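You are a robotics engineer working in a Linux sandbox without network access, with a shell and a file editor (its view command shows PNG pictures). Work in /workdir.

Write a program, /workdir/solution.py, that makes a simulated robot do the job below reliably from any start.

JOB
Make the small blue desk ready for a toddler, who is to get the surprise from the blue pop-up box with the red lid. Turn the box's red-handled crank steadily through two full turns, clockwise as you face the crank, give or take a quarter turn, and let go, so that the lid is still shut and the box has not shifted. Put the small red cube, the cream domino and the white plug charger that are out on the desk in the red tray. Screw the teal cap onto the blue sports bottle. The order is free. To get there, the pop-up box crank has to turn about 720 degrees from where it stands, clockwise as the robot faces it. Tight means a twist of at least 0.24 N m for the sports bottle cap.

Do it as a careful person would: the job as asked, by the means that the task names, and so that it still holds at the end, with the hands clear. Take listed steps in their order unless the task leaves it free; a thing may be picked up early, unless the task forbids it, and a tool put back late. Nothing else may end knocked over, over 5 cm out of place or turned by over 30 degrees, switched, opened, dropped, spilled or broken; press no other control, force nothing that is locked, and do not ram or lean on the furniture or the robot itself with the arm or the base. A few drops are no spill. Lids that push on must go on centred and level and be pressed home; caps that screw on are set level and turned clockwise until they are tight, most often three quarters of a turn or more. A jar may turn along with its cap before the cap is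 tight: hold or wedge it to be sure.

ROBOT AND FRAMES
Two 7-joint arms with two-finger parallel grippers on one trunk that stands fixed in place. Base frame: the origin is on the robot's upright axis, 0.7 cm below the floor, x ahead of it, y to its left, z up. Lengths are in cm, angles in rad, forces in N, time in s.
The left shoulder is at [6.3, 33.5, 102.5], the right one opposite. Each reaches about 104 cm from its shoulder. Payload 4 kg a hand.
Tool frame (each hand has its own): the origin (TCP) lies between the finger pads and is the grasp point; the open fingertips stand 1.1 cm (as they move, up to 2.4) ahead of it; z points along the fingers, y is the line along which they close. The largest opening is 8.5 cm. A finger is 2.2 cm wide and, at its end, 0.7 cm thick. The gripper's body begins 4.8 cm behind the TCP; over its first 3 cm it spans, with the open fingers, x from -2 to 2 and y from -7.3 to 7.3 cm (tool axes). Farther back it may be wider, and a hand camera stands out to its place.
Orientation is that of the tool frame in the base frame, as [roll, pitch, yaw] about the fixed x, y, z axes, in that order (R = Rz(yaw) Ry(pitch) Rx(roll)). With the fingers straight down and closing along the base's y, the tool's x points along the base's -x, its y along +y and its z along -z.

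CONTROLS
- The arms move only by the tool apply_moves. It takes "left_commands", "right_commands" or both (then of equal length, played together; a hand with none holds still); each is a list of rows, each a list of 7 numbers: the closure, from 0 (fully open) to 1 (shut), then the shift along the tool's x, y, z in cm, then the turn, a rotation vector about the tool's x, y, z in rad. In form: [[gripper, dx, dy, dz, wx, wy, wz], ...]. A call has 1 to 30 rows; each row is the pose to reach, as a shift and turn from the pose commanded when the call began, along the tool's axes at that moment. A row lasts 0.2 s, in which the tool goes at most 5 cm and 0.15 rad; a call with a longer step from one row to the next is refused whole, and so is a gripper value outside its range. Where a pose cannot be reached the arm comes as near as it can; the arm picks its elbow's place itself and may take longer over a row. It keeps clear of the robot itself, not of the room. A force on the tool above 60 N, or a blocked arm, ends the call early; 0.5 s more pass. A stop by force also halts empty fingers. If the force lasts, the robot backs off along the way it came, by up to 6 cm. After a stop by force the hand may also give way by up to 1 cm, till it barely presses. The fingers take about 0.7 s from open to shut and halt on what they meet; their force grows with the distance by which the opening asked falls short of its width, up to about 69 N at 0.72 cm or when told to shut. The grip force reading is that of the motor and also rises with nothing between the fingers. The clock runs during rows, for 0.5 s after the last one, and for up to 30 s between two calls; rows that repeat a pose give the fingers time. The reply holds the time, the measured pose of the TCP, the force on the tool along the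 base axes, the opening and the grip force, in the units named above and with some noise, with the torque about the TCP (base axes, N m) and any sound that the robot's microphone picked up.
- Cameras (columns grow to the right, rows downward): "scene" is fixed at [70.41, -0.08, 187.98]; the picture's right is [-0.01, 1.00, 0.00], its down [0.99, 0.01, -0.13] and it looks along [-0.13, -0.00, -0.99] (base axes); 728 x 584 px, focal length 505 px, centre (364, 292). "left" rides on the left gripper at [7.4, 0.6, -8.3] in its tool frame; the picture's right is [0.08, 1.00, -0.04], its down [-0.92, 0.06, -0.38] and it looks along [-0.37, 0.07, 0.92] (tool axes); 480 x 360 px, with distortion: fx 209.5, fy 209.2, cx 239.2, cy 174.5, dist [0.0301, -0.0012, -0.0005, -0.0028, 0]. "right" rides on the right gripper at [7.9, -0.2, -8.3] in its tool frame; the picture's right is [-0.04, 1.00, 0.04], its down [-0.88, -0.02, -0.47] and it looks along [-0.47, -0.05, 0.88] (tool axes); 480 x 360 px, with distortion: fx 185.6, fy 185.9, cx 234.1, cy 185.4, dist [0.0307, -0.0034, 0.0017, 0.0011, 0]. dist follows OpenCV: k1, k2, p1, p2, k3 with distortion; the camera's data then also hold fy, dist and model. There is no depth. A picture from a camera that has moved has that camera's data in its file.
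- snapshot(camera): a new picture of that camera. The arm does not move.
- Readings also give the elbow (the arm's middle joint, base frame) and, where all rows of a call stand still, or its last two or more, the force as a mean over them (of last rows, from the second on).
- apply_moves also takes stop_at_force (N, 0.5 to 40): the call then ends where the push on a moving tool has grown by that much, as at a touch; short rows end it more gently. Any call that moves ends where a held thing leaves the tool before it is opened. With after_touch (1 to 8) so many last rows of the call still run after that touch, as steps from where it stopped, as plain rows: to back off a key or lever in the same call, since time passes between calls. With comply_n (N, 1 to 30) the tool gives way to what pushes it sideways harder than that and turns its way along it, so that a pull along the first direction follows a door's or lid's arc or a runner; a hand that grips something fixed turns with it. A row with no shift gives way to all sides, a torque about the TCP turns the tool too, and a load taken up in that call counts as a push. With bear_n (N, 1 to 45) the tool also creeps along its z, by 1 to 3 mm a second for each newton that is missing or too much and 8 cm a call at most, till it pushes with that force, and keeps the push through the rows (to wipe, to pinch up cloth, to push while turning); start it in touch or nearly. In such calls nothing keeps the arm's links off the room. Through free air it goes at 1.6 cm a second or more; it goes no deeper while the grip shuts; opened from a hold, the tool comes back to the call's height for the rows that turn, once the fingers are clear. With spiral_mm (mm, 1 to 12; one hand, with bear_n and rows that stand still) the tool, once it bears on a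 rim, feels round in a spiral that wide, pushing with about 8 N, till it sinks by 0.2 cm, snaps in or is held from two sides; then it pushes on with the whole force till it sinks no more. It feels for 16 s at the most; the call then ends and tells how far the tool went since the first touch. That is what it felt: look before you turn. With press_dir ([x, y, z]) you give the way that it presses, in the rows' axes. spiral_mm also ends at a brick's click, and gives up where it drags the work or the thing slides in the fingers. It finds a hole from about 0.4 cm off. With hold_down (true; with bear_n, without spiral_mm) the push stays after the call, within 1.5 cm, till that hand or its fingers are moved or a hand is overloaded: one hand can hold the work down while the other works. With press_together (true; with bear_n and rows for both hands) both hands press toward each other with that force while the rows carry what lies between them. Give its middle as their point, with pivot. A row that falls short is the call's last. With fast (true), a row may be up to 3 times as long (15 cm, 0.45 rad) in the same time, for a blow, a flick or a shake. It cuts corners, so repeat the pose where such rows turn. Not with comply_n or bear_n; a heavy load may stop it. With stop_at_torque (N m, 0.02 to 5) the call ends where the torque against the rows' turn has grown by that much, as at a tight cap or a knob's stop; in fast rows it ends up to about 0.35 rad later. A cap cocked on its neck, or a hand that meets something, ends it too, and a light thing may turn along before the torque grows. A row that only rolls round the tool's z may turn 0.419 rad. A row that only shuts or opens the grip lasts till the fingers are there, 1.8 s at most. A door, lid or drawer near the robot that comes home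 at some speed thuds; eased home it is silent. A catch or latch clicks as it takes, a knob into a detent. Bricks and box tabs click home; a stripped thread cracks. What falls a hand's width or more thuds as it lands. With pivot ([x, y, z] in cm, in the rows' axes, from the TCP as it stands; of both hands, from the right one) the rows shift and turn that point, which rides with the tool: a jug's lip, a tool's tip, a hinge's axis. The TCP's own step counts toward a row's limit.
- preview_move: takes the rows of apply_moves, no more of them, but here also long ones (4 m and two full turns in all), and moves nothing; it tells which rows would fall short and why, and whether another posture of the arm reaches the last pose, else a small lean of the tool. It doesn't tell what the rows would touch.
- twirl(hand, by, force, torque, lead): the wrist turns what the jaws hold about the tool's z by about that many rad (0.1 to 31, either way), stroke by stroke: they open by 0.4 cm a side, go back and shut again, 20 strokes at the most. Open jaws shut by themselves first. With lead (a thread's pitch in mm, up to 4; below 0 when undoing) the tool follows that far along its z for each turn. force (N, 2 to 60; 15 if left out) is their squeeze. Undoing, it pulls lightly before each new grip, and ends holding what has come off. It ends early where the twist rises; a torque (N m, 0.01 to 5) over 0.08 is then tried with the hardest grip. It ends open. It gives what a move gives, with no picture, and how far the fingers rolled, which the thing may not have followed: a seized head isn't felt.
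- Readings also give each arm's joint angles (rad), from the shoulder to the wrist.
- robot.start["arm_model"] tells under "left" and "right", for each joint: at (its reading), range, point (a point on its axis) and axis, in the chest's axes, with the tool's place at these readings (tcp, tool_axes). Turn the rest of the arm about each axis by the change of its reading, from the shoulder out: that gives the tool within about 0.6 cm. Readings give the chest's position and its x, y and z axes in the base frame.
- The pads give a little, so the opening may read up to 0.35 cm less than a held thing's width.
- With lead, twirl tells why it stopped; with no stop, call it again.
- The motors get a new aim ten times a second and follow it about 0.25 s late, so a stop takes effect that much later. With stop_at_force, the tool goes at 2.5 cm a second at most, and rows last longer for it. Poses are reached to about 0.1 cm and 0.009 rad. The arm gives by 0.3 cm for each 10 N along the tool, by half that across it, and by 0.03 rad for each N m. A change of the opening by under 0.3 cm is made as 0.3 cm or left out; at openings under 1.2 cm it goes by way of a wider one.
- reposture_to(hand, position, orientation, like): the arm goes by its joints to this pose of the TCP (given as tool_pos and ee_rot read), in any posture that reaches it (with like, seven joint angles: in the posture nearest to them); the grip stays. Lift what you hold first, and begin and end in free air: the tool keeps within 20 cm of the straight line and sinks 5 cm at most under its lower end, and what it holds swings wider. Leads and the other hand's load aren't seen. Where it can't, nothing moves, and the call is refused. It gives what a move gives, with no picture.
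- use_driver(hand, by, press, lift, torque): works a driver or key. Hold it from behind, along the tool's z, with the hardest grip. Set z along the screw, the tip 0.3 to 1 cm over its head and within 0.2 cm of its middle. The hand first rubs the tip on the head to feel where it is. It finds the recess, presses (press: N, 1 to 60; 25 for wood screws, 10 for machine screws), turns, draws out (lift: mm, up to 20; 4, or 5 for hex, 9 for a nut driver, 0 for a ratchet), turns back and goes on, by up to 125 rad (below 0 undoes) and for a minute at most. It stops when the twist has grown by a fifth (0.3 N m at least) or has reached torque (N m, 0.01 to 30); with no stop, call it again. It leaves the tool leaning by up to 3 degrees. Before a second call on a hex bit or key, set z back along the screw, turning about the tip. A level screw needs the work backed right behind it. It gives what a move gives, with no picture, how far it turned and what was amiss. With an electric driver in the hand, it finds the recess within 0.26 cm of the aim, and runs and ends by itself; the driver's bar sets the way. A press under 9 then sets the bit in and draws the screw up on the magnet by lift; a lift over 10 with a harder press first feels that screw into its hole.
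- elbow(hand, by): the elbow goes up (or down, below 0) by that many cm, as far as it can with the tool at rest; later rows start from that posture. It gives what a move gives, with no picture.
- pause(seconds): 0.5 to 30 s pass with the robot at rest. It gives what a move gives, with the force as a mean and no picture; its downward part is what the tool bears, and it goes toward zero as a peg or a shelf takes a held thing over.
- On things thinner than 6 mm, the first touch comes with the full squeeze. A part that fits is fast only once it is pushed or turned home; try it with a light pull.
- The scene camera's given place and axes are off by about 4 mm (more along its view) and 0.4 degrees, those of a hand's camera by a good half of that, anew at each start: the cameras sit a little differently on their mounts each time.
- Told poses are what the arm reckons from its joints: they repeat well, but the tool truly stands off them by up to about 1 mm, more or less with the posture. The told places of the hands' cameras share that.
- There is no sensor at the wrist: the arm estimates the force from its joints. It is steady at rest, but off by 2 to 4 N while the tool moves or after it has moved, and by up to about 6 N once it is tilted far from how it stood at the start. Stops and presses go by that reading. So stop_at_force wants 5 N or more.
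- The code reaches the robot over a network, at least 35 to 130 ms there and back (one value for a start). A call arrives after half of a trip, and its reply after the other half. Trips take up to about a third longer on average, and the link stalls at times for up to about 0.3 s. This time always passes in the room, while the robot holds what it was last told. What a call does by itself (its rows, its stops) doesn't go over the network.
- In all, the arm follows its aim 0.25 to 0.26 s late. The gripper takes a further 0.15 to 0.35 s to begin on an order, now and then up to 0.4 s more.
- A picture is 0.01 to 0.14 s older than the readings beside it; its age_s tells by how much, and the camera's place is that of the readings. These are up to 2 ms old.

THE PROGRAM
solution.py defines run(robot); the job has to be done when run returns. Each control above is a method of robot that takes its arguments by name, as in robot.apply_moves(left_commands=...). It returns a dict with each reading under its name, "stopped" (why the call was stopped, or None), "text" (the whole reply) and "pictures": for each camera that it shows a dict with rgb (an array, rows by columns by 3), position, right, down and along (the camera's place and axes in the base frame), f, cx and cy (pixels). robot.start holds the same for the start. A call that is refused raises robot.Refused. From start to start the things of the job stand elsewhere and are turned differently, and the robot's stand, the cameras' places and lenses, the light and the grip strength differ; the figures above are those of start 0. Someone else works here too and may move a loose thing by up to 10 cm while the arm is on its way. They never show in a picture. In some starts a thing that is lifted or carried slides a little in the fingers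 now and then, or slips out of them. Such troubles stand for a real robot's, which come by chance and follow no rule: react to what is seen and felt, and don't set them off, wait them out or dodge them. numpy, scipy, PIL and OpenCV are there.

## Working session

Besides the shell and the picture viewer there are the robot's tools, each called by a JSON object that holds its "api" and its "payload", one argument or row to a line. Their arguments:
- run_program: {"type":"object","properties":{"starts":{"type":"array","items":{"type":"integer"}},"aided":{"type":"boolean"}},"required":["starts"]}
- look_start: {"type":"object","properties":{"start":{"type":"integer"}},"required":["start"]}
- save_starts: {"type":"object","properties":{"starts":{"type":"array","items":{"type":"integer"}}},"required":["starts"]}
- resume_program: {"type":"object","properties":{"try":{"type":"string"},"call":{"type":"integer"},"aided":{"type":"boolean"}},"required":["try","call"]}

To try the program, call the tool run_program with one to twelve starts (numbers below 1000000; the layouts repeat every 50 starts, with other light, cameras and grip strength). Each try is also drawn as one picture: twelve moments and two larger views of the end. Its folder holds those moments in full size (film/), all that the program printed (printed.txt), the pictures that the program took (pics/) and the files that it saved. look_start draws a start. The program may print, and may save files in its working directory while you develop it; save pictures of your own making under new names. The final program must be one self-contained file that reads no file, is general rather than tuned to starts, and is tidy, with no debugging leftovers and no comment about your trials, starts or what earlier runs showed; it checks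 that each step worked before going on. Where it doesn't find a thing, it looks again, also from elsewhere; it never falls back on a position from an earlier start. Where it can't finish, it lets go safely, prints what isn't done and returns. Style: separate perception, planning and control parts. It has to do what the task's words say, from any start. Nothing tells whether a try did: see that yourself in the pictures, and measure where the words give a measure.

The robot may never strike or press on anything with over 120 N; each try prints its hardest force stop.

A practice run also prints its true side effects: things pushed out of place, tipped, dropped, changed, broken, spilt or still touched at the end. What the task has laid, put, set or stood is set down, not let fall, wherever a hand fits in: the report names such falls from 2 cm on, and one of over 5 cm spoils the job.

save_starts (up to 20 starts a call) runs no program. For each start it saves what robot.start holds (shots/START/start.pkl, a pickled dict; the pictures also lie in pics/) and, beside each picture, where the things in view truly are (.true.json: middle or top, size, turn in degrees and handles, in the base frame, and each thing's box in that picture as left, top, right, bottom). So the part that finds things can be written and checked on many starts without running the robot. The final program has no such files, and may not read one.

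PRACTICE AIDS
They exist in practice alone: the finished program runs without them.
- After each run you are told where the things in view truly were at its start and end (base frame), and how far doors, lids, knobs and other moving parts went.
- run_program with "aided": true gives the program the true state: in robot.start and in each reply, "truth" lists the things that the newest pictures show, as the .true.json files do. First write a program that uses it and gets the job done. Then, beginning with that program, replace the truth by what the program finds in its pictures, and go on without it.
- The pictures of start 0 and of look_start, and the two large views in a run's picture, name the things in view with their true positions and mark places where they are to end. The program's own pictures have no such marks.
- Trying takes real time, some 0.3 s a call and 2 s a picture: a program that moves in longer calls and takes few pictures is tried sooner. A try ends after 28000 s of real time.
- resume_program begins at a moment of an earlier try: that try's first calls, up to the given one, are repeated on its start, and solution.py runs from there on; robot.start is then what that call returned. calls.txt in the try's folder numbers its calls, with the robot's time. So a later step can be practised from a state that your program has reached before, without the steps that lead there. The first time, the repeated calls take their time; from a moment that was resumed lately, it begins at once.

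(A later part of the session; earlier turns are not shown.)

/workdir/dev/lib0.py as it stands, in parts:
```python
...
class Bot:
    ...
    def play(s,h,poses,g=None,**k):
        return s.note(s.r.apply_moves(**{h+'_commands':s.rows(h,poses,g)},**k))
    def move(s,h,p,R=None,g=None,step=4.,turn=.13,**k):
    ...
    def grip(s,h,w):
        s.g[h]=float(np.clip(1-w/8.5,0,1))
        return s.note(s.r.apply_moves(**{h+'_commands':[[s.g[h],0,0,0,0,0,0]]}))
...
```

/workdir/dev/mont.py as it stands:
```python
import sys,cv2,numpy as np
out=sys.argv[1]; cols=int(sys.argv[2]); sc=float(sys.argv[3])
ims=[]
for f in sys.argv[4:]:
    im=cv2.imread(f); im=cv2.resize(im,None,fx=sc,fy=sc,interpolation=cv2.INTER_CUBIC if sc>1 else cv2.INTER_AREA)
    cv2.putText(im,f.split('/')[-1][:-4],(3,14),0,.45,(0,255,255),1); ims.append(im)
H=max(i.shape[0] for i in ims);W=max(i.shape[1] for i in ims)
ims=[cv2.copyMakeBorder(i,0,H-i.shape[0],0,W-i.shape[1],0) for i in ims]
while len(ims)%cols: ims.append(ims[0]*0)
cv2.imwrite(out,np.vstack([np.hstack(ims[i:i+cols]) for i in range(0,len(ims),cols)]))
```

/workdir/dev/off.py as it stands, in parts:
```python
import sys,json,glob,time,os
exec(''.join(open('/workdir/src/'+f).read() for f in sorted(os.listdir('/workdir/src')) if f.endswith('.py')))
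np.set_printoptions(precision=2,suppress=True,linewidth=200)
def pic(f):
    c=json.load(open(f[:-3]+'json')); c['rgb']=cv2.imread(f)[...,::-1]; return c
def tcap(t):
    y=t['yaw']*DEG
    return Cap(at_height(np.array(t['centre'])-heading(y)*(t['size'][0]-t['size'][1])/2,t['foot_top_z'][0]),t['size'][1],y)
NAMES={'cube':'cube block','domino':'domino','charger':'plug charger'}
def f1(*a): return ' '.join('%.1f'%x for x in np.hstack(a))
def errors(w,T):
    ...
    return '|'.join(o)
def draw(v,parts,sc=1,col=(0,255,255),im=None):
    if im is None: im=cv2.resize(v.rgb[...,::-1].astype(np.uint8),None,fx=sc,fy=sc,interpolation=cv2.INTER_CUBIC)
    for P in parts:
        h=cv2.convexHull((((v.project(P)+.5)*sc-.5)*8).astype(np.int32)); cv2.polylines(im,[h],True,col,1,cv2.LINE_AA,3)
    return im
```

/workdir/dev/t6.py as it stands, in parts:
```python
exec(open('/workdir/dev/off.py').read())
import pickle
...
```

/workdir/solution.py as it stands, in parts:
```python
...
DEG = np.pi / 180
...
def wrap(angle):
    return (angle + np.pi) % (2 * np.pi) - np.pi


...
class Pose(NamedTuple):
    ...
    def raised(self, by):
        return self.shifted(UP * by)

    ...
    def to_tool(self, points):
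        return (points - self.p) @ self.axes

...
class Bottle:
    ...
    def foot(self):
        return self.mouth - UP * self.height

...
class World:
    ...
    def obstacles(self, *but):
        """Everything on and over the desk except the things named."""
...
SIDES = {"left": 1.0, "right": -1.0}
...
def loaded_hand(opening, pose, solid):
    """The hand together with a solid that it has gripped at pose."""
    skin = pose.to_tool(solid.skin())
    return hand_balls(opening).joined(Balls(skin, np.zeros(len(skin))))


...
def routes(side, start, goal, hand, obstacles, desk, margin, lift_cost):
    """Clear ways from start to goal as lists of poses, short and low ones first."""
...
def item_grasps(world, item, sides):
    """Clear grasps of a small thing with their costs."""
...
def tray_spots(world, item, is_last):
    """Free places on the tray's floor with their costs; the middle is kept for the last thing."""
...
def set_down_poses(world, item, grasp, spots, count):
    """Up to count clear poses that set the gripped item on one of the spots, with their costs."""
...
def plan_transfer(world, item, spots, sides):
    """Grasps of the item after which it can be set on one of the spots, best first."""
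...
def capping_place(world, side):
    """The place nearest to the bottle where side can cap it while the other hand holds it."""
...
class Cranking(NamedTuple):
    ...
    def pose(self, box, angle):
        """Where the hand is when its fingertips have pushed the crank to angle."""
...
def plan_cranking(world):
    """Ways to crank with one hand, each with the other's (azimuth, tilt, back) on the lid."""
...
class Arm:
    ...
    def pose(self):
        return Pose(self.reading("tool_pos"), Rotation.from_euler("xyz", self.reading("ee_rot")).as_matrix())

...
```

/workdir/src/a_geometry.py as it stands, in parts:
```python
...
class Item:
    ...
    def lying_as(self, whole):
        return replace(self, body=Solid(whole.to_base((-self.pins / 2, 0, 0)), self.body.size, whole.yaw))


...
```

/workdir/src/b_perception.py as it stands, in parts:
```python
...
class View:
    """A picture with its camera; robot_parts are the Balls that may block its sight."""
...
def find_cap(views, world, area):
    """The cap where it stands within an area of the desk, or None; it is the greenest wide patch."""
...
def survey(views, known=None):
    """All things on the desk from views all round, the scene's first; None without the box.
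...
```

```bash
cd /workdir && cat > dev/wrap.py <<'E'


# ---- development wrapper ----
import json as _json, pickle as _pickle, time as _time, traceback as _tb, sys as _sys
np.set_printoptions(precision=2,suppress=True,linewidth=200)
_T={}; _LOG=[None]; _N=[0]
def log(*a): print(*a,file=_LOG[0],flush=True)
@@OFF@@
def _state(n):
    t=_T.get(n)
    if not t: return '-'
    return f"{t['centre']} y{t.get('yaw')} t{t.get('tilt')} z{t.get('foot_top_z',[0])[0]}" if 'now' not in t else f"{t['centre']} now {t['now']}"
class _Spy:
    def __init__(s,r):
        s.r=r; s.Refused=r.Refused; s.start=r.start
        if len(s.start.get('pictures',{}))<3 or 'left_tool_pos' not in s.start:
            s.start=dict(r.pause(seconds=.5)); s.start['pictures']={c:r.snapshot(camera=c)['pictures'][c] for c in ('scene','left','right')}
        s.note(s.start)
    def note(s,rep):
        for t in rep.get('truth') or []: _T[t['name']+('_top' if 'top' in t else '')]=t
    def __getattr__(s,n):
        def f(**k):
            who='<'.join(x.name for x in _tb.extract_stack()[::-1][1:7] if x.name not in('act','play','g','<genexpr>','picture','work_through','attempt'))[:44]
            _N[0]+=1
            try: rep=getattr(s.r,n)(**k)
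            except s.Refused as e: log('   ',_N[0],n,'REFUSED',e); raise
            s.note(rep)
            if n=='preview_move':
                if 'fall short' in rep['text']: log('   ',_N[0],'preview',rep['text'][:200])
            elif n=='snapshot': log('   ',_N[0],'snap',k['camera'],who)
            else:
                h=k.get('hand') or ('left' if 'left_commands' in k else 'right')
                log('   ',_N[0],h[0].upper(),who,'t',rep['clock'],rep[h+'_tool_pos'],'F',rep[h+'_wrist_force'],'Tz',rep['right_ft_torque'][2],rep['left_ft_torque'][2],'w',rep[h+'_gripper_width'],rep[h+'_grasp_force'],('STOP '+rep['stopped'][:110]) if rep['stopped'] else '',*['SOUND %s'%rep[x] for x in rep if ('sound' in x or 'hear' in x or 'micro' in x) and rep[x]])
            return rep
        return f
def _hook(cls,name,after):
    f=getattr(cls,name)
    def g(self,*a,**k):
        t=_time.process_time()
        try: r=f(self,*a,**k)
        except Setback as e: log('!!',_N[0],name,e); raise
        try:
            m=after(self,r,*a)
            if m is not None: log('#',_N[0],name,'%.1fs'%(_time.process_time()-t),m)
        except Exception as e: log('#',_N[0],name,'(no truth)')
        return r
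    setattr(cls,name,g)
def _err(s,*keys): return '|'.join(x for x in errors(s.station.world,_T).split('|') if x[:3] in keys)
def _lr(s,r,*a):
    _pickle.dump(_plain(s.world),open('world%03d.pkl'%_N[0],'wb')); _json.dump(_T,open('truth%03d.json'%_N[0],'w'))
    return errors(s.world,_T) if _T else f'{list(s.world.items)} tray {s.world.tray is not None} bottle {s.world.bottle is not None} cap {s.world.cap is not None} capped {s.world.is_capped}'
def _plain(x):
    import dataclasses
    if dataclasses.is_dataclass(x): return ('@',type(x).__name__,{f.name:_plain(getattr(x,f.name)) for f in dataclasses.fields(x)})
    if isinstance(x,dict): return {k:_plain(v) for k,v in x.items()}
    if isinstance(x,list): return [_plain(v) for v in x]
    return x
def _tl(p): return 'az %d tilt %d'%(p.azimuth/DEG,np.arccos(min(1,-p.axes[2,2]))/DEG)
_hook(Station,'look_round',_lr)
_hook(Stowing,'_follow',lambda s,r,*a:_err(s,s.name[:3]))
_hook(Stowing,'_touch_desk',lambda s,r,*a:_err(s,'lev'))
_hook(Stowing,'_find_tray',lambda s,r,*a:f1((r.outer.foot-_T['domino tray']['centre'])[:2]))
_hook(Stowing,'_pick',lambda s,r,*a:f'{s.name} {r.side} {_tl(r.pose)} w {r.width} of {r.opening:.1f}')
_hook(Stowing,'_set_down',lambda s,r,*a:_err(s,s.name[:3])+' '+_state(NAMES[s.name]))
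_cb=lambda s,r,*a:'cap '+_state('sports bottle cap')+' bot '+_state('sports bottle')
_hook(Capping,'_reach_round_bottle',lambda s,r,*a:_err(s,'bot')+' '+_tl(a[1]))
_hook(Capping,'_carry_bottle',_cb)
_hook(Capping,'_pick_cap',lambda s,r,*a:_err(s,'cap')+' '+_tl(a[0].pose))
_hook(Capping,'_aim_cap',lambda s,r,*a:_err(s,'bot')+' held '+f1(r[1])+' true '+f1(a[0].pose.to_tool(tcap(_T['sports bottle cap']).foot))+' tilt %s'%_T['sports bottle cap']['tilt'])
_hook(Capping,'_set_cap',_cb)
_hook(Capping,'_stroke',lambda s,r,*a:'%d %s '%(r[0]/DEG,r[1])+('rel %d '%((_T['sports bottle cap']['yaw']-_T['sports bottle']['yaw'])%360)+_cb(s,r) if _T else ''))
_hook(Winding,'_measure_box',lambda s,r,*a:'turned %d '%(s.turned/DEG)+(_err(s,'hdl')+' crank %s lid '%_T['pop-up box crank']['now']+_state('pop-up box lid') if _T else f1(s.station.world.box.lid_top)))
for _c in (Stowing,Capping,Winding): _hook(_c,'attempt',lambda s,r:str(s))
_wt=work_through
def work_through(station,tasks,**k):
    log('offsets',station.camera_offsets); _pickle.dump(station.camera_offsets,open('offsets.pkl','wb'))
    _wt(station,[t for t,c in zip(tasks,'dhucw') if c in ONLY],**k)
_run=run
def run(robot):
    _LOG[0]=open('log.txt','w')
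    try: _run(_Spy(robot))
    except Exception: log(_tb.format_exc()); raise
E
cat > dev/build.py <<'E'
import sys,os
parts=[open('/workdir/src/'+f).read().strip() for f in sorted(os.listdir('/workdir/src')) if f.endswith('.py')]
s='\n\n\n'.join(parts)+'\n'
if len(sys.argv)>1:
    o=open('/workdir/dev/off.py').read()
    s+=open('/workdir/dev/wrap.py').read().replace('@@OFF@@',o[o.index('def tcap'):o.index('def draw')])+'ONLY=%r\n'%sys.argv[1]
    for f in sys.argv[2:]: s+=open(f).read()
open('/workdir/solution.py','w').write(s); compile(s,'solution.py','exec')
E
cat >> dev/off.py <<'E'
import pickle
def unplain(x):
    if isinstance(x,tuple) and len(x)==3 and isinstance(x[0],str) and x[0]=='@': return globals()[x[1]](**{k:unplain(v) for k,v in x[2].items()})
    if isinstance(x,dict): return {k:unplain(v) for k,v in x.items()}
    if isinstance(x,list): return [unplain(v) for v in x]
    return x
def load_world(f): return unplain(pickle.load(open(f,'rb')))
E
sed -i "s/exec(''.join(/exec('\\\\n'.join(/" dev/off.py
cat > dev/t7.py <<'E'
exec(open('/workdir/dev/off.py').read())
for D in sorted(glob.glob('runs/011_*')):
    V=[View(pic(sorted(glob.glob(D+f'/pics/*{c}.png'))[-1])) for c in ('scene','left','right')]
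    w=survey(V); o=[D[14:]]
    if w.cap is None: w.cap=find_cap(V[:2],w,w.desk)
    for n in ITEM_NAMES:
        t=time.time(); it=w.items[n]; sp=tray_spots(w,it,n=='cube'); g=plan_transfer(w,it,sp,SIDES)
        if g:
            c,(p,spot)=set_down_poses(w,it,g[0],sp,1)[0]; 
            r=next(routes(g[0].side,g[0].pose.raised(3),p.raised(3.2),loaded_hand(g[0].width,g[0].pose,it.whole),w.obstacles(n)+[w.desk],w.desk,1.2,4),None)
            w.items[n]=it.lying_as(spot)
            o.append('%s %s t%d c%.1f h%s %.0fs'%(n[:3],g[0].side[0],np.arccos(-g[0].pose.axes[2,2])/DEG,c,r and '%.0f'%(max(x.p[2] for x in r)-g[0].pose.p[2]),time.time()-t))
        else: o.append(n[:3]+' NONE %d %d %.0fs'%(len(item_grasps(w,it,SIDES)),len(sp),time.time()-t))
    t=time.time(); p=capping_place(w,'right'); o.append('bot %s -> %s %.0fs'%(w.bottle.foot[:2].round(),None if p is None else (p-w.bottle.foot)[:2].round(),time.time()-t))
    t=time.time(); p=plan_cranking(w); o.append('crank %s %.0fs'%(p and (p[0][0].side[0],round(p[0][0].slant/DEG),round(p[0][0].roll/DEG),round(p[0][1][1]/DEG)),time.time()-t))
    print(' | '.join(o))
E
python3 dev/t7.py; python3 dev/build.py dhucw
```

```text
1 | dom l t0 c-2.2 h4 0s | cha l t0 c-0.7 h4 0s | cub l t15 c-0.3 h4 1s | bot [85.  5.] -> [-2.  2.] 0s | crank ('r', 30, 25, 0) 0s
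14 | dom r t0 c-1.5 h4 0s | cha r t15 c-0.1 h4 1s | cub r t14 c1.5 h4 1s | bot [ 77. -51.] -> [-8.  8.] 0s | crank ('l', 30, -50, 0) 0s
2 | dom l t0 c-1.9 h7 0s | cha l t14 c-1.5 h7 0s | cub r t15 c-0.3 h7 1s | bot [ 65. -52.] -> [-3.  5.] 0s | crank ('l', 30, -50, 0) 0s
4 | dom l t0 c-2.1 h7 1s | cha l t0 c-1.5 h7 1s | cub r t29 c-0.3 h7 1s | bot [ 67. -40.] -> [0. 0.] 0s | crank ('l', 30, -50, 0) 0s
53 | dom l t0 c-1.5 h4 1s | cha l t0 c-0.9 h4 0s | cub l t15 c-0.2 h4 1s | bot [ 84. -25.] -> [-2.  2.] 0s | crank ('l', 30, 25, 0) 1s
56 | dom l t0 c-1.5 h4 0s | cha l t0 c-0.9 h4 0s | cub l t15 c0.0 h4 0s | bot [ 85. -10.] -> [0. 0.] 0s | crank ('r', 30, 25, 0) 0s
60 | dom l t0 c-2.0 h4 0s | cha l t0 c-1.0 h4 0s | cub l t0 c-0.3 h4 1s | bot [ 91. -23.] -> [-4.  4.] 1s | crank ('l', 30, 50, 0) 0s
63 | dom l t42 c-1.8 h7 1s | cha l t15 c-1.6 h7 1s | cub r t20 c-0.3 h7 1s | bot [ 89. -41.] -> [-8.  8.] 0s | crank ('l', 38, -50, 0) 0s
65 | dom l t0 c-2.7 h7 0s | cha l t15 c-1.1 h7 0s | cub r t15 c-0.3 hNone 1s | bot [ 80. -33.] -> [-2.  2.] 0s | crank ('l', 30, -50, 0) 0s
66 | dom l t0 c-1.4 h4 0s | cha l t32 c-0.9 h4 1s | cub r t29 c0.8 h7 1s | bot [ 81. -12.] -> [0. 0.] 0s | crank ('l', 30, -50, 0) 0s
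68 | dom r t0 c-1.9 h7 0s | cha r t0 c-0.7 h7 0s | cub r t0 c-0.1 h7 1s | bot [ 71. -41.] -> [0. 0.] 0s | crank ('l', 38, -50, 0) 0s
8 | dom r t29 c-1.8 h7 1s | cha r t15 c-1.5 h7 1s | cub l t29 c-0.2 h7 1s | bot [ 88. -45.] -> [-8.  8.] 0s | crank ('l', 30, -50, 0) 0s
```

{"api": "run_program", "payload": {
  "starts": [0],
  "aided": true
}}

```text
start 0: the program ran to its end; ended at 785 s after 526 calls; force stops 0; side effects: none; picture: runs/012_start0/film.png
truly, at the start (base frame, cm): pop-up box crank middle [50.6, -0.9, 86.8], turned to 0.0 degrees (shut 0.0, open 360.0); cube block middle [69.3, 8.8, 78.2], turned -135.0 degrees; domino tray middle [59.9, 28.9, 77.9], turned -28.0 degrees; domino middle [67.8, 36.6, 77.0], turned 175.0 degrees; domino tray top [59.9, 28.9, 77.0], turned -28.0 degrees; plug charger middle [57.6, 41.5, 77.9], turned -42.0 degrees; sports bottle middle [82.4, -19.0, 90.2], turned -172.0 degrees; pop-up box lid middle [60.2, -0.7, 90.7], turned to 0.5 degrees (shut 0.0, open 115.0); pop-up box middle [60.2, -0.9, 83.5], turned 180.0 degrees; sports bottle cap middle [57.0, -22.4, 79.4], turned -90.0 degrees
truly, at the end (base frame, cm): pop-up box crank middle [50.8, -0.9, 86.8], turned to 715.2 degrees (shut 0.0, open 360.0); cube block middle [54.4, 32.3, 78.6], turned 152.0 degrees; domino tray middle [60.0, 29.2, 77.9], turned -28.0 degrees; domino middle [65.2, 26.7, 77.4], turned -118.0 degrees; domino tray top [60.0, 29.2, 77.0], turned -28.0 degrees; plug charger middle [57.7, 41.5, 77.9], turned -42.0 degrees; sports bottle middle [82.6, -18.9, 90.2], turned -172.0 degrees; pop-up box lid middle [60.3, -1.2, 90.7], turned to 0.1 degrees (shut 0.0, open 115.0)
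truly, parts that move: pop-up box crank turns from 0 (shut) to 360 (open) degrees: 0 at the start, 0 to 715.3 on the way, 715.2 at the end; pop-up box lid turns from 0 (shut) to 115 (open) degrees: 0.5 at the start, 0 to 0.5 on the way, 0.1 at the end; small desk drawer slides from 0 (shut) to 318 (open) mm: 0 at the start, 0 to 0 on the way, 0 at the end; pop-up box frog slides from 0 (shut) to 106 (open) mm: 1.2 at the start, 1.1 to 1.2 on the way, 1.2 at the end
Setback in putting the charger in the tray: the charger isn't where it was.
Setback in putting the charger in the tray: the charger isn't where it was.
Setback in putting the charger in the tray: the charger isn't where it was.
Setback in putting the cube in the tray: there is no clear way for the left hand.
Setback in putting the cube in the tray: there is no clear way for the left hand.
Setback in screwing the cap onto the bottle: the cap didn't go onto the neck.
Setback in screwing the cap onto the bottle: the right hand lost what it held.
Setback in screwing the cap onto the bottle: there is no clear way for the right hand.
Setback in turning the crank twice (it has turned 1 degrees): there is no clear way for the left hand.
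Setback in turning the crank twice (it has turned 1 degrees): there is no clear way for the left hand.
Setback in turning the crank twice (it has turned 1 degrees): there is no clear way for the left hand.
Setback in putting the charger in the tray: the charger isn't where it was.
Setback in putting the charger in the tray: the charger isn't where it was.
Setback in putting the charger in the tray: the charger met something on its way down.
Setback in screwing the cap onto the bottle: the right hand didn't get there: out of reach.
Setback in turning the crank twice (it has turned 1 degrees): there is no clear way for the left hand.
Setback in turning the crank twice (it has turned 233 degrees): the crank's handle isn't to be seen.
Not done: putting the charger in the tray.
```

```bash
cd /workdir && grep -E "^(#|!!|off)|preview|STOP|SOUND" runs/012_start0/log.txt | cut -c1-230 | awk '!/look_round/ || n++<2'
```

```text
# 5 look_round 3.9s lev -0.3 desk 50.8 80.4|hdl 0.4 0.1 -0.2 -0.0|bot 0.7 -0.2 -0.6|cap 0.0 -0.0 0|tray 0.1 0.1 0.9 -0.6|cub 0.3 0.2 0.1 -5|dom 0.4 0.4 0.1 0|cha -1.3 1.3 0.0 -134
offsets {'left': array([ 0.16,  0.28, -0.04]), 'right': array([-0.04, -0.04,  0.18])}
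# 9 _follow 0.1s dom -0.2 0.2 0.1 0
# 12 _follow 0.0s dom -0.2 0.2 0.1 0
    16 L feel<_touch_desk t 23.8 [67.58, 36.79, 78.84] F [-0.8, 0.5, 2.5] Tz -0.18 0.38 w 4.64 0.0 STOP stopped in row 7 (left hand): the force on the tool changed by as much as was asked; the commanded pose now li
# 17 _touch_desk 0.0s lev 0.1 desk 50.8 80.4
# 18 _pick 0.1s domino left az -4 tilt 0 w 2.51 of 4.6
# 22 _find_tray 0.0s -0.3 0.1
# 25 _set_down 0.3s dom -0.2 -0.3 0.1 0 [65.2, 26.4, 77.4] y-118.0 t0 z77.0
# 26 attempt 0.7s putting the domino in the tray
# 32 look_round 3.4s lev 0.1 desk 50.8 80.4|hdl 0.4 0.0 -0.1 -0.1|bot 0.7 -0.2 -0.6|cap -0.0 0.0 0|tray -0.0 0.1 0.9 -0.6|cub 0.1 0.3 0.1 -4|dom 0.2 0.3 0.1 0|cha 0.4 1.2 0.0 44
!! 36 _follow the charger isn't where it was
!! 36 _pick the charger isn't where it was
!! 36 attempt the charger isn't where it was
!! 46 _follow the charger isn't where it was
!! 46 _pick the charger isn't where it was
!! 46 attempt the charger isn't where it was
!! 56 _follow the charger isn't where it was
!! 56 _pick the charger isn't where it was
!! 56 attempt the charger isn't where it was
# 66 _follow 0.0s cub -0.1 0.0 0.1 0
# 68 _follow 0.0s cub -0.1 -0.1 0.1 0
# 71 _pick 0.1s cube left az 44 tilt 14 w 3.24 of 5.3
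!! 72 _set_down there is no clear way for the left hand
!! 74 attempt there is no clear way for the left hand
# 85 _follow 0.0s cub -0.0 -0.0 0.0 0
# 87 _follow 0.0s cub -0.0 -0.0 0.0 0
# 90 _pick 0.1s cube left az 43 tilt 14 w 3.27 of 5.3
!! 91 _set_down there is no clear way for the left hand
!! 93 attempt there is no clear way for the left hand
# 104 _follow 0.0s cub -0.1 0.0 0.1 0
# 106 _follow 0.0s cub -0.1 -0.0 0.0 -1
# 109 _pick 0.1s cube left az 41 tilt 20 w 3.27 of 5.3
# 115 _find_tray 0.4s 0.2 0.2
# 118 _set_down 0.6s cub -0.0 0.3 0.0 0 [54.2, 32.1, 78.6] y151.0 t0 z77.0
# 119 attempt 1.5s putting the cube in the tray
# 131 _reach_round_bottle 0.1s bot -0.0 0.3 -0.6 az -58 tilt 86
# 138 _pick_cap 0.3s cap -0.1 0.1 0 az -37 tilt 35
# 145 _aim_cap 0.2s bot -0.1 -0.0 0.0 held -0.9 -0.0 2.4 true -1.1 -0.1 2.3 tilt 0
!! 154 _set_cap the cap didn't go onto the neck
!! 156 attempt the cap didn't go onto the neck
# 169 _reach_round_bottle 0.1s bot 0.2 -0.1 0.0 az -58 tilt 86
# 177 _pick_cap 0.3s cap -0.1 -0.1 0 az -37 tilt 34
    180 R move<travel<_aim_cap t 260.3 [62.22, -23.27, 93.79] F [0.2, -0.7, -0.4] Tz 0.22 0.48 w 1.89 0.6 STOP stopped in row 4 (right hand): the held thing left the tool; the commanded pose is now the measured one
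!! 180 _aim_cap the right hand lost what it held
!! 180 _set_cap the right hand lost what it held
!! 182 attempt the right hand lost what it held
# 197 _reach_round_bottle 0.1s bot 0.3 -0.2 0.0 az -58 tilt 86
# 204 _pick_cap 0.3s cap -0.1 0.1 0 az -27 tilt 52
# 211 _aim_cap 0.2s bot 0.0 -0.1 -0.2 held -1.4 0.0 1.8 true -1.5 -0.0 1.7 tilt 0
    214 R feel<_set_cap t 312.9 [82.1, -19.13, 104.41] F [1.9, 0.8, 0.6] Tz -0.01 0.51 w 7.13 67.1 STOP stopped in row 14 (right hand): the force on the tool changed by as much as was asked; the commanded pose now 
# 216 _set_cap 0.5s cap [82.8, -19.1, 105.0] y-29.0 t0 z102.1 bot [82.6, -19.0, 90.2] y-172.0 t0 z76.6
    217 preview right hand would fall short: row 2 (row 2: joint 1, 6 at its end (1 is at the shoulder); short by 0.7 cm and 0.105 rad; another posture of the arm reaches the last pose)
    218 preview right hand would fall short: row 3, 4 (row 3: joint 1, 6 at its end (1 is at the shoulder); short by 0.7 cm and 0.105 rad; another posture of the arm reaches the last pose)
    219 preview right hand would fall short: row 2 (row 2: joint 1, 6 at its end (1 is at the shoulder); short by 0.7 cm and 0.105 rad; another posture of the arm reaches the last pose)
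    220 preview right hand would fall short: row 3, 4 (row 3: joint 1, 6 at its end (1 is at the shoulder); short by 0.7 cm and 0.105 rad; another posture of the arm reaches the last pose)
    221 preview right hand would fall short: row 3, 4 (row 3: joint 1, 6 at its end (1 is at the shoulder); short by 0.8 cm and 0.122 rad; another posture of the arm reaches the last pose)
    222 preview right hand would fall short: row 3, 4 (row 3: joint 1, 6 at its end (1 is at the shoulder); short by 0.8 cm and 0.122 rad; another posture of the arm reaches the last pose)
    223 preview right hand would fall short: row 2 (row 2: joint 1, 6 at its end (1 is at the shoulder); short by 1.9 cm and 0.105 rad; another posture of the arm reaches the last pose)
    224 preview right hand would fall short: row 3, 4 (row 3: joint 1, 6 at its end (1 is at the shoulder); short by 2.1 cm and 0.105 rad; another posture of the arm reaches the last pose)
!! 226 attempt there is no clear way for the right hand
!! 237 attempt there is no clear way for the left hand
!! 248 attempt there is no clear way for the left hand
!! 259 attempt there is no clear way for the left hand
!! 270 _follow the charger isn't where it was
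!! 270 _pick the charger isn't where it was
!! 270 attempt the charger isn't where it was
!! 280 _follow the charger isn't where it was
!! 280 _pick the charger isn't where it was
!! 280 attempt the charger isn't where it was
# 290 _follow 0.0s cha 0.1 0.2 0.0 0
# 292 _follow 0.0s cha 0.1 0.2 -0.0 0
# 296 _pick 0.1s charger left az -42 tilt 14 w 3.81 of 4.9
# 300 _find_tray 0.0s -0.0 0.2
    304 L feel<_set_down t 428.8 [56.64, 30.98, 83.35] F [-2.4, 0.7, 3.3] Tz -0.25 0.24 w 3.81 67.3 STOP stopped in row 3 (left hand): the force on the tool changed by as much as was asked; the commanded pose now li
!! 304 _set_down the charger met something on its way down
!! 309 attempt the charger met something on its way down
# 321 _reach_round_bottle 0.1s bot 0.1 0.0 -0.2 az -58 tilt 86
# 334 _stroke 0.0s 40 False rel 100 cap [82.8, -19.2, 105.0] y-71.0 t0 z102.1 bot [82.7, -18.9, 90.2] y-171.0 t0 z76.6
# 346 _stroke 0.0s 40 False rel 60 cap [82.6, -19.2, 104.9] y-111.0 t0 z102.0 bot [82.7, -18.9, 90.2] y-171.0 t0 z76.6
# 359 _stroke 0.0s 40 False rel 20 cap [82.5, -19.0, 104.9] y-151.0 t0 z102.0 bot [82.7, -18.9, 90.2] y-171.0 t0 z76.6
# 372 _stroke 0.0s 40 False rel 339 cap [82.4, -18.9, 104.8] y167.0 t0 z101.9 bot [82.6, -18.9, 90.2] y-172.0 t0 z76.6
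# 384 _stroke 0.0s 40 False rel 299 cap [82.5, -18.7, 104.8] y127.0 t0 z101.9 bot [82.7, -18.9, 90.2] y-172.0 t0 z76.6
# 397 _stroke 0.0s 40 False rel 257 cap [82.7, -18.7, 104.7] y85.0 t0 z101.8 bot [82.7, -18.9, 90.2] y-172.0 t0 z76.6
!! 402 attempt the right hand didn't get there: out of reach
# 417 _reach_round_bottle 0.1s bot 0.1 0.0 -0.2 az -58 tilt 86
# 429 _stroke 0.0s 29 True rel 232 cap [82.8, -18.6, 104.7] y59.0 t0 z101.8 bot [82.6, -18.8, 90.2] y-173.0 t0 z76.6
# 435 _stroke 0.0s 5 True rel 232 cap [82.7, -18.6, 104.7] y58.0 t0 z101.8 bot [82.5, -18.8, 90.2] y-174.0 t0 z76.6
# 441 attempt 0.5s putting the bottle back
    451 preview left hand would fall short: row 1 (row 1: the arm would meet the other arm; short by 7.1 cm and 0.105 rad; another posture of the arm reaches the last pose)
    452 preview left hand would fall short: row 2 (row 2: the arm would meet the other arm; short by 7.1 cm and 0.087 rad; another posture of the arm reaches the last pose)
    453 preview left hand would fall short: row 2 (row 2: the arm would meet the robot's body; short by 5.4 cm and 0.105 rad; another posture of the arm reaches the last pose)
    454 preview left hand would fall short: row 2 (row 2: the arm would meet the robot's body; short by 20.0 cm and 0.175 rad; another posture of the arm reaches the last pose)
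    455 preview left hand would fall short: row 2 (row 2: the arm would meet the robot's body; short by 22.0 cm and 0.14 rad; another posture of the arm reaches the last pose)
!! 455 attempt there is no clear way for the left hand
# 470 _measure_box 0.1s turned 1 hdl 0.2 -0.1 0.1 0.3 crank 0.0 lid [60.2, -1.1, 90.7] now 0.1
    471 L feel t 681.3 [59.79, -0.79, 93.61] F [-0.5, -0.7, 3.8] Tz -0.01 0.22 w 0.0 58.9 STOP stopped in row 12 (left hand): the force on the tool changed by as much as was asked; the commanded pose now l
# 473 _measure_box 0.1s turned 1 hdl 0.1 -0.1 0.1 0.3 crank 0.0 lid [60.3, -1.1, 90.7] now -0.0
# 480 _measure_box 0.1s turned 232 hdl 0.1 -0.3 -0.0 0.1 crank 238.1 lid [60.3, -1.1, 90.7] now -0.0
!! 488 _measure_box the crank's handle isn't to be seen
!! 489 attempt the crank's handle isn't to be seen
# 506 _measure_box 0.1s turned 482 hdl 0.5 0.1 0.0 0.4 crank 478.1 lid [60.3, -1.1, 90.7] now 0.1
    507 L feel t 752.7 [59.87, -0.9, 93.61] F [-0.9, 0.2, 3.8] Tz 0.07 0.24 w 0.0 58.6 STOP stopped in row 12 (left hand): the force on the tool changed by as much as was asked; the commanded pose now l
# 509 _measure_box 0.1s turned 480 hdl 0.3 0.1 0.2 0.4 crank 478.2 lid [60.4, -1.2, 90.7] now -0.0
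# 516 _measure_box 0.1s turned 715 hdl 0.2 0.0 0.2 0.3 crank 715.2 lid [60.4, -1.2, 90.7] now -0.0
# 517 attempt 0.8s turning the crank twice (it has turned 716 degrees)
```

```bash
cd /workdir && R=runs/012_start0; awk '($1>=132 && $1<=156)||($1>=397&&$1<=403)||($1>=420 && $1<=436)' $R/log.txt | cut -c1-170; grep look_round $R/log.txt | grep -o "cha .*" | tr '\n' ';'; p(){ ls $R/pics/$1_*.png; }; ls $R/pics | grep png | tr '\n' ' ' | sed 's/.png//g;s/_scene/s/g;s/_left/l/g;s/_right/r/g'
```

```text
    132 L grip<_holding_bottle<__enter__ t 184.0 [82.31, -18.67, 95.8] F [-2.7, 2.5, 3.8] Tz -0.27 0.21 w 7.56 66.9 
    134 R move<travel<_pick_cap t 187.5 [53.94, -19.8, 85.48] F [0.0, -0.6, 0.1] Tz 0.17 0.2 w 8.53 0.0 
    135 snap right view<_pick_cap<_set_cap
    136 R move<settle<_pick_cap t 188.3 [53.94, -19.82, 85.47] F [0.9, -0.2, 0.3] Tz 0.12 0.19 w 8.53 0.1 
    137 R feel<_pick_cap t 191.9 [56.61, -21.93, 79.0] F [1.9, -0.8, 0.7] Tz 0.07 0.18 w 8.53 0.0 
    138 R grip<_pick_cap<_set_cap t 193.8 [56.59, -21.92, 79.02] F [1.9, -0.7, 0.8] Tz 0.06 0.19 w 6.99 67.0 
    139 R move<_set_cap t 195.1 [56.63, -21.95, 83.0] F [1.1, -0.7, -0.7] Tz -0.07 0.19 w 6.99 66.9 
    141 R move<travel<_aim_cap t 198.3 [70.18, -25.07, 108.05] F [0.1, -0.1, -2.3] Tz -0.21 0.21 w 6.99 67.0 
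    142 snap right view<_aim_cap<_set_cap
    144 R move<travel<_aim_cap t 200.4 [70.29, -17.06, 107.1] F [0.2, 0.4, -1.4] Tz -0.21 0.25 w 6.99 67.1 
    145 snap right view<_aim_cap<_set_cap
    146 R move<_set_cap t 202.9 [81.69, -19.18, 107.8] F [0.5, 0.0, -2.1] Tz -0.18 0.2 w 6.99 67.2 
    147 R move<settle<_set_cap t 203.7 [81.58, -19.21, 107.32] F [-0.4, 0.2, -0.9] Tz -0.13 0.21 w 6.99 66.8 
    148 R feel<_set_cap t 207.2 [81.66, -19.15, 103.81] F [-0.7, 0.5, 0.3] Tz -0.05 0.19 w 6.97 66.9 
    149 R move<_set_cap t 209.3 [81.57, -19.18, 107.8] F [-0.4, 0.6, -2.0] Tz -0.24 0.18 w 6.97 66.7 
    150 R move<put_back<carrying<__exit__ t 210.3 [81.59, -19.15, 109.85] F [0.2, 1.1, -1.4] Tz -0.19 0.17 w 6.97 66.5 
    152 R move<travel<put_back<carrying t 216.0 [56.62, -21.74, 80.8] F [0.5, -1.2, 0.0] Tz -0.13 0.16 w 6.97 67.0 
    153 R feel<put_back<carrying t 217.3 [56.69, -21.83, 79.08] F [1.3, -0.5, 0.9] Tz -0.02 0.16 w 6.97 66.7 
    154 R open_to<put_back<carrying<__exit__ t 218.5 [56.69, -21.83, 79.08] F [1.2, -0.7, 0.9] Tz -0.01 0.15 w 8.53 0.2 
    155 L open_to<_holding_bottle<__exit__ t 219.7 [82.31, -18.66, 95.81] F [-2.0, 2.7, 4.3] Tz 0.0 0.16 w 8.53 0.0 
    156 L move<_holding_bottle<__exit__ t 222.0 [77.59, -10.91, 95.83] F [-3.2, 2.5, 3.7] Tz -0.01 0.59 w 8.53 0.1 
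    397 R _stroke<_screw t 552.7 [82.73, -18.97, 103.32] F [-2.3, 2.3, 12.3] Tz -0.61 0.53 w 7.05 67.7 
    398 R open_to<_screw t 554.5 [82.76, -18.99, 103.29] F [0.0, 1.4, -1.8] Tz -0.44 0.24 w 8.53 0.0 
    399 R move<settle<_screw t 556.6 [82.83, -18.96, 101.98] F [-0.3, 1.5, -2.9] Tz -0.13 0.26 w 8.53 0.1 
    400 R move<_screw t 558.8 [80.19, -26.52, 102.04] F [0.3, 2.4, -3.2] Tz -0.09 0.26 w 8.53 0.0 
    401 L open_to<_holding_bottle<__exit__ t 559.9 [82.76, -18.95, 96.09] F [-2.8, 2.9, 3.2] Tz -0.09 0.23 w 8.53 0.0 
    402 L move<_holding_bottle<__exit__ t 562.3 [78.01, -11.26, 96.15] F [-1.2, 2.1, 2.8] Tz -0.12 0.19 w 8.53 0.1 
    420 R move<travel<_screw t 598.7 [80.41, -25.39, 103.39] F [-0.9, 0.8, -2.5] Tz -0.25 0.39 w 8.53 0.0 
    421 R move<settle<_screw t 600.7 [82.76, -18.95, 103.38] F [-0.7, 0.9, -3.0] Tz -0.31 0.42 w 8.53 0.1 
    422 R grip<_screw t 602.5 [82.72, -18.94, 103.44] F [-2.9, 1.0, -3.0] Tz -0.29 0.36 w 7.13 67.7 
    423 R _stroke<_screw t 603.7 [82.7, -18.9, 103.42] F [-3.5, 1.7, -0.6] Tz -0.36 0.26 w 7.13 67.1 
    424 R _stroke<_screw t 604.9 [82.68, -18.89, 103.41] F [-1.8, 1.9, 1.7] Tz -0.24 0.25 w 7.13 67.6 
    425 R _stroke<_screw t 606.0 [82.69, -18.91, 103.41] F [-3.2, 2.2, 2.4] Tz -0.11 0.19 w 7.13 67.2 
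    426 R _stroke<_screw t 607.2 [82.68, -18.9, 103.4] F [-4.0, 0.6, 5.3] Tz 0.07 0.11 w 7.13 67.7 
    427 R _stroke<_screw t 608.3 [82.65, -18.9, 103.39] F [-5.0, 2.2, 5.5] Tz -0.18 0.69 w 7.13 67.7 
    428 R _stroke<_screw t 609.5 [82.63, -18.76, 103.37] F [-2.5, 0.4, 7.7] Tz 1.34 -1.01 w 7.13 67.2 
    429 R _stroke<_screw t 610.5 [82.66, -18.84, 103.38] F [-3.5, 1.1, 9.9] Tz 1.01 -0.56 w 7.13 67.2 
    430 R open_to<_screw t 612.5 [82.61, -18.85, 103.32] F [0.5, 1.8, -2.7] Tz -0.12 0.07 w 8.53 0.1 
    431 R move<settle<_screw t 613.9 [83.09, -19.32, 102.27] F [0.3, 0.4, -3.0] Tz -0.23 0.22 w 8.53 0.1 
    432 R move<settle<_screw t 614.9 [82.71, -18.88, 103.46] F [0.3, 1.6, -3.8] Tz -0.37 0.23 w 8.53 0.1 
    433 R grip<_screw t 616.8 [82.66, -18.93, 103.38] F [-0.3, 2.1, -3.7] Tz -0.37 0.34 w 7.13 68.3 
    434 R _stroke<_screw t 617.9 [82.52, -18.88, 103.38] F [-1.7, -0.2, 0.8] Tz 0.82 -0.9 w 7.07 68.1 
    435 R _stroke<_screw t 618.9 [82.54, -18.9, 103.38] F [-1.7, 1.4, 2.9] Tz 0.66 -0.69 w 7.07 67.7 
    436 R open_to<_screw t 620.5 [82.54, -18.89, 103.38] F [0.1, 1.3, -2.6] Tz -0.27 0.38 w 8.53 0.0 
cha -1.3 1.3 0.0 -134;cha 0.4 1.2 0.0 44;cha 0.5 1.2 0.0 41;cha -1.4 1.1 0.0 -137;cha 0.3 0.5 0.0 12;cha -1.2 0.5 0.0 -91;cha 0.5 1.2 -0.0 44;cha 0.5 1.2 0.0 44;cha NONE;cha -1.4 1.1 0.0 -136;cha -1.5 1.0 0.0 -132;cha -0.1 0.1 -0.0 -31;cha 0.0 0.5 1.2 0;cha 0.4 1.3 0.0 46;cha 0.4 1.2 0.0 46;cha 0.4 0.7 0.0 19;cha 0.4 1.3 0.0 39;cha 0.5 1.2 0.0 43;cha -0.1 0.2 -0.0 -33;cha 0.5 1.0 -0.0 51;cha 0.6 1.3 0.0 34;cha 0.4 1.2 0.0 39;000l 000r 000s 004s 005l 006r 011l 015l 027l 037s 038l 039r 044l 049s 050l 051r 056l 061s 062l 063r 068l 073s 074l 075r 080l 082l 097s 098l 099r 104l 106l 119s 120l 121r 126l 128l 136l 137s 138r 147s 148l 149r 153l 161r 169r 172r 191s 192l 193r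 196l 203r 220s 221l 222r 225l 234r 242r 245r 266s 267l 268r 278s 279l 280r 289s 290l 291r 301s 302l 303r 307l 311s 312l 313r 317l 321s 322l 323r 327l 329l 337l 352s 353l 354r 357l 451s 452l 453r 456l 488s 489l 490r 504s 505l 506r 513l 514r 517r 525r 533r 542s 543l 544r 551l 552r 555r 562r 571s 572l 573r 
```

```bash
cd /workdir && R=runs/012_start0; sed -n '145,150p' $R/calls.txt | cut -c1-150; cp solution.py /tmp/keep.py; cat dev/lib0.py > solution.py; cat >> solution.py <<'E'
def run(robot):
    b=Bot(robot); T=b.truth; b.g={'left':1.,'right':1.}; b.note(robot.pause(seconds=.5))
    for i in range(10):
        p,R=b.pose('right'); b.play('right',[(p-[0,0,.25*k],R) for k in (1,2,2)]); c=T['sports bottle cap']
        print(b.last['right_tool_pos'][2],b.last['right_wrist_force'],b.last['left_wrist_force'][2],c['centre'],c['tilt'],c['foot_top_z'],T['sports bottle']['foot_top_z'])
E
python3 dev/mont.py v/m1.png 4 1 $R/pics/{044_left,169_right,172_right,242_right,245_right,337_left,525_right,533_right}.png; python3 dev/mont.py v/m2.png 3 1 $R/pics/{037_scene,038_left,039_right}.png
```

```text
145 200.5 s snapshot
146 202.9 s apply_moves
147 203.7 s apply_moves
148 207.2 s apply_moves
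149 209.3 s apply_moves
150 210.3 s apply_moves
```

{"api": "resume_program", "payload": {
  "try": "012_start0",
  "call": 147,
  "aided": true
}}

```text
start 0: the program ran to its end; ended at 216 s after 11 calls; force stops 0; side effects: sports bottle is still touched; sports bottle/cap is still touched; picture: runs/013_start0/film.png
truly, at the start (base frame, cm): pop-up box crank middle [50.6, -0.9, 86.8], turned to 0.0 degrees (shut 0.0, open 360.0); cube block middle [69.3, 8.8, 78.2], turned -135.0 degrees; domino tray middle [59.9, 28.9, 77.9], turned -28.0 degrees; domino middle [67.8, 36.6, 77.0], turned 175.0 degrees; domino tray top [59.9, 28.9, 77.0], turned -28.0 degrees; plug charger middle [57.6, 41.5, 77.9], turned -42.0 degrees; sports bottle middle [82.4, -19.0, 90.2], turned -172.0 degrees; pop-up box lid middle [60.2, -0.7, 90.7], turned to 0.5 degrees (shut 0.0, open 115.0); pop-up box middle [60.2, -0.9, 83.5], turned 180.0 degrees; sports bottle cap middle [57.0, -22.4, 79.4], turned -90.0 degrees
truly, at the end (base frame, cm): pop-up box crank middle [50.6, -1.0, 86.8], turned to 0.0 degrees (shut 0.0, open 360.0); cube block middle [54.2, 32.1, 78.6], turned 151.0 degrees; domino tray middle [60.0, 28.9, 77.9], turned -28.0 degrees; domino middle [65.2, 26.4, 77.4], turned -118.0 degrees; domino tray top [60.0, 28.9, 77.0], turned -28.0 degrees; plug charger middle [57.6, 41.5, 77.9], turned -42.0 degrees; sports bottle middle [82.4, -19.0, 90.2], turned -172.0 degrees; sports bottle cap middle [82.2, -19.3, 104.6], turned -41.0 degrees; pop-up box lid middle [60.2, -1.1, 90.7], turned to 0.1 degrees (shut 0.0, open 115.0); pop-up box middle [60.2, -1.3, 83.5], turned 179.0 degrees; small desk middle [73.9, 6.0, 38.6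], turned -90.0 degrees; small desk drawer middle [64.3, 6.0, 64.9], slid to 0.0 (shut 0.0, open 31.8)
truly, parts that move: pop-up box crank turns from 0 (shut) to 360 (open) degrees: 0 at the start, 0 to 0 on the way, 0 at the end; pop-up box lid turns from 0 (shut) to 115 (open) degrees: 0.5 at the start, 0.1 to 0.5 on the way, 0.1 at the end; small desk drawer slides from 0 (shut) to 318 (open) mm: 0 at the start, 0 to 0 on the way, 0 at the end
106.77 [0.6, -0.8, -1.1] 4.7 [82.3, -19.3, 107.2] 0 [104.3, 110.0] [76.6, 103.8]
106.31 [-0.6, 0.3, -0.3] 4.8 [82.2, -19.3, 106.7] 0 [103.8, 109.6] [76.6, 103.8]
105.84 [-0.2, 0.6, -0.4] 5.2 [82.2, -19.3, 106.2] 0 [103.4, 109.1] [76.6, 103.8]
105.31 [0.0, 0.3, -1.2] 4.7 [82.2, -19.2, 105.7] 0 [102.8, 108.6] [76.6, 103.8]
104.83 [0.2, 0.9, 0.3] 4.7 [82.2, -19.3, 105.6] 0 [102.8, 108.5] [76.6, 103.8]
104.3 [-0.7, 0.2, -0.9] 4.7 [82.2, -19.3, 105.1] 0 [102.2, 108.0] [76.6, 103.8]
103.84 [1.8, -0.2, -0.6] 4.7 [82.1, -19.3, 104.6] 0 [101.8, 107.5] [76.6, 103.9]
103.8 [1.5, 0.8, 4.9] 4.5 [82.2, -19.3, 104.6] 0 [101.7, 107.5] [76.6, 103.8]
103.81 [1.6, 0.8, 9.6] 4.5 [82.2, -19.3, 104.6] 0 [101.7, 107.5] [76.6, 103.8]
103.81 [0.8, 0.8, 15.3] 4.5 [82.2, -19.3, 104.6] 1 [101.7, 107.5] [76.6, 103.8]
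```

View /workdir/v/m1.png

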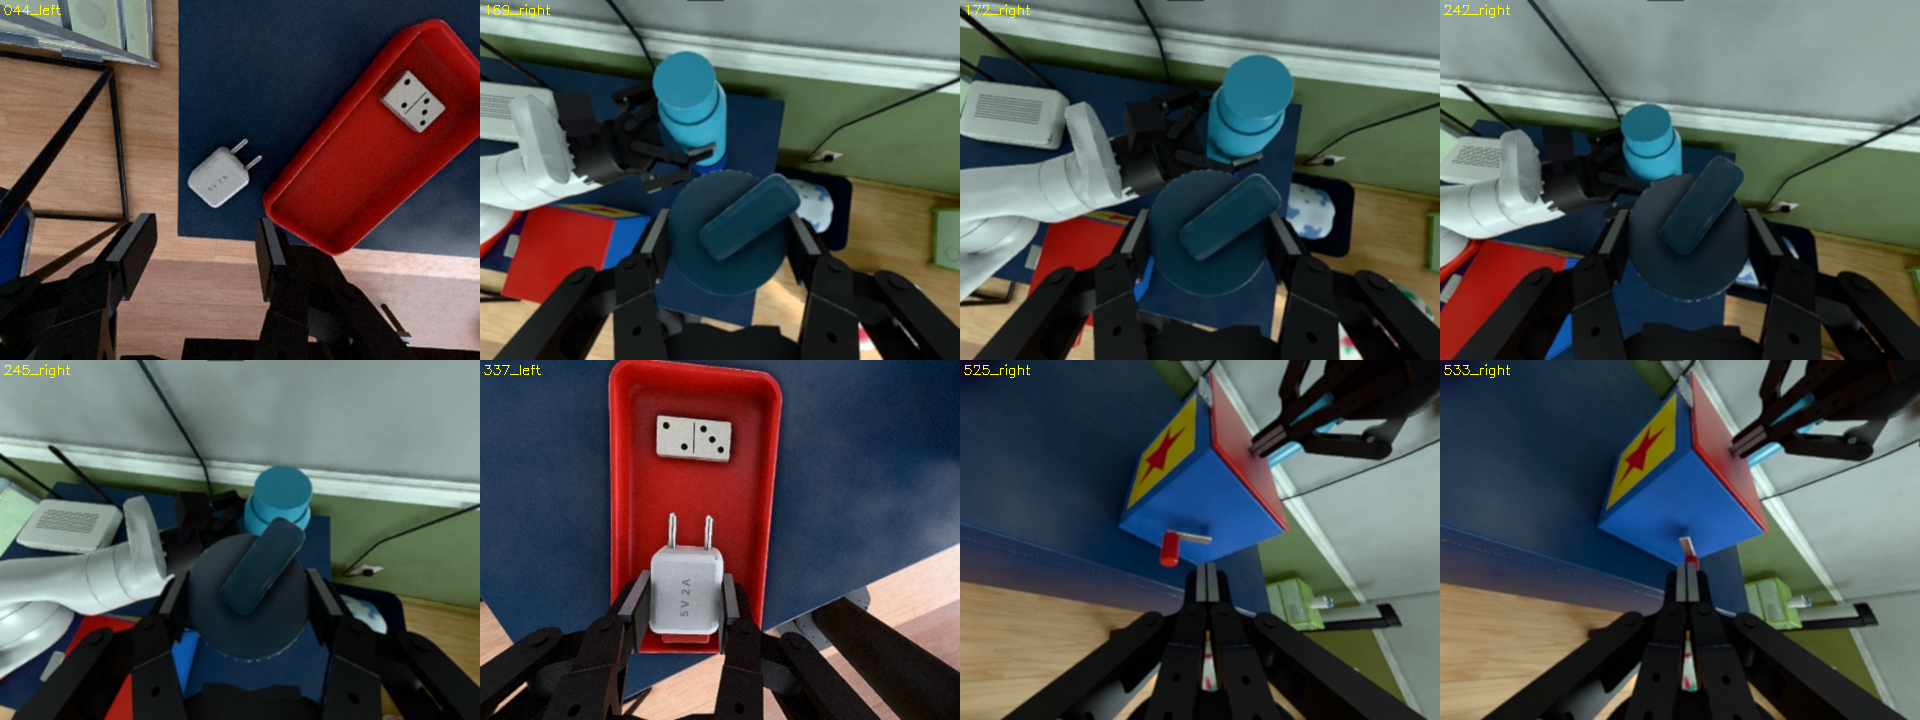

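```bash
cd /workdir && cat dev/lib0.py > solution.py; cat >> solution.py <<'E'
def run(robot):
    b=Bot(robot); T=b.truth; b.g={'left':1.,'right':1.}; b.note(robot.pause(seconds=.5)); o=open('log.txt','w')
    def ax():
        c=T['sports bottle cap']; y=np.radians(c['yaw']); return np.array(c['centre'][:2])-.31*np.array([np.cos(y),np.sin(y)])-T['sports bottle']['centre'][:2]
    def pr(t):
        c=T['sports bottle cap']; print(t,b.last['right_tool_pos'],b.last['right_wrist_force'],ax().round(2),c['yaw'],c['tilt'],c['foot_top_z'][0],bool(b.last['stopped']),file=o)
    p0,R=b.pose('right')
    for off in ((0,0),(-.2,0),(-.35,0),(.35,0),(0,.35),(-.55,0),(0,-.55),(-.8,0),(-.42,0)):
        for _ in range(2):
            p=b.pose('right')[0]; b.move('right',p+np.r_[off-ax(),104.3-T['sports bottle cap']['foot_top_z'][0]],R)
        p=b.pose('right')[0]; pr(str(off))
        b.move('right',p-[0,0,3.5],R,step=.25,stop_at_force=6); pr('  down')
        if off[0]==-.42: break
        b.move('right',p,R,step=.5,stop_at_force=12); pr('  up')
    b.grip('right',8.5); pr('open'); b.note(robot.pause(seconds=1)); pr('open')
E
```

```text
(no output)
```

{"api": "resume_program", "payload": {
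  "try": "012_start0",
  "call": 147,
  "aided": true
}}

```text
start 0: the program ran to its end; ended at 259 s after 38 calls; force stops 0; side effects: sports bottle is still touched; picture: runs/014_start0/film.png
truly, at the start (base frame, cm): pop-up box crank middle [50.6, -0.9, 86.8], turned to 0.0 degrees (shut 0.0, open 360.0); cube block middle [69.3, 8.8, 78.2], turned -135.0 degrees; domino tray middle [59.9, 28.9, 77.9], turned -28.0 degrees; domino middle [67.8, 36.6, 77.0], turned 175.0 degrees; domino tray top [59.9, 28.9, 77.0], turned -28.0 degrees; plug charger middle [57.6, 41.5, 77.9], turned -42.0 degrees; sports bottle middle [82.4, -19.0, 90.2], turned -172.0 degrees; pop-up box lid middle [60.2, -0.7, 90.7], turned to 0.5 degrees (shut 0.0, open 115.0); pop-up box middle [60.2, -0.9, 83.5], turned 180.0 degrees; sports bottle cap middle [57.0, -22.4, 79.4], turned -90.0 degrees
truly, at the end (base frame, cm): pop-up box crank middle [50.6, -1.0, 86.8], turned to 0.0 degrees (shut 0.0, open 360.0); cube block middle [54.2, 32.1, 78.6], turned 151.0 degrees; domino tray middle [60.0, 28.9, 77.9], turned -28.0 degrees; domino middle [65.2, 26.4, 77.4], turned -118.0 degrees; domino tray top [60.0, 28.9, 77.0], turned -28.0 degrees; plug charger middle [57.6, 41.5, 77.9], turned -42.0 degrees; sports bottle middle [82.3, -19.0, 90.2], turned -172.0 degrees; sports bottle cap middle [82.3, -19.3, 104.5], turned -42.0 degrees; pop-up box lid middle [60.2, -1.1, 90.7], turned to 0.1 degrees (shut 0.0, open 115.0); pop-up box middle [60.2, -1.3, 83.5], turned 179.0 degrees; small desk middle [73.9, 6.0, 38.6], turned -90.0 degrees
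truly, parts that move: pop-up box crank turns from 0 (shut) to 360 (open) degrees: 0 at the start, 0 to 0 on the way, 0 at the end; pop-up box lid turns from 0 (shut) to 115 (open) degrees: 0.5 at the start, 0.1 to 0.5 on the way, 0.1 at the end
```

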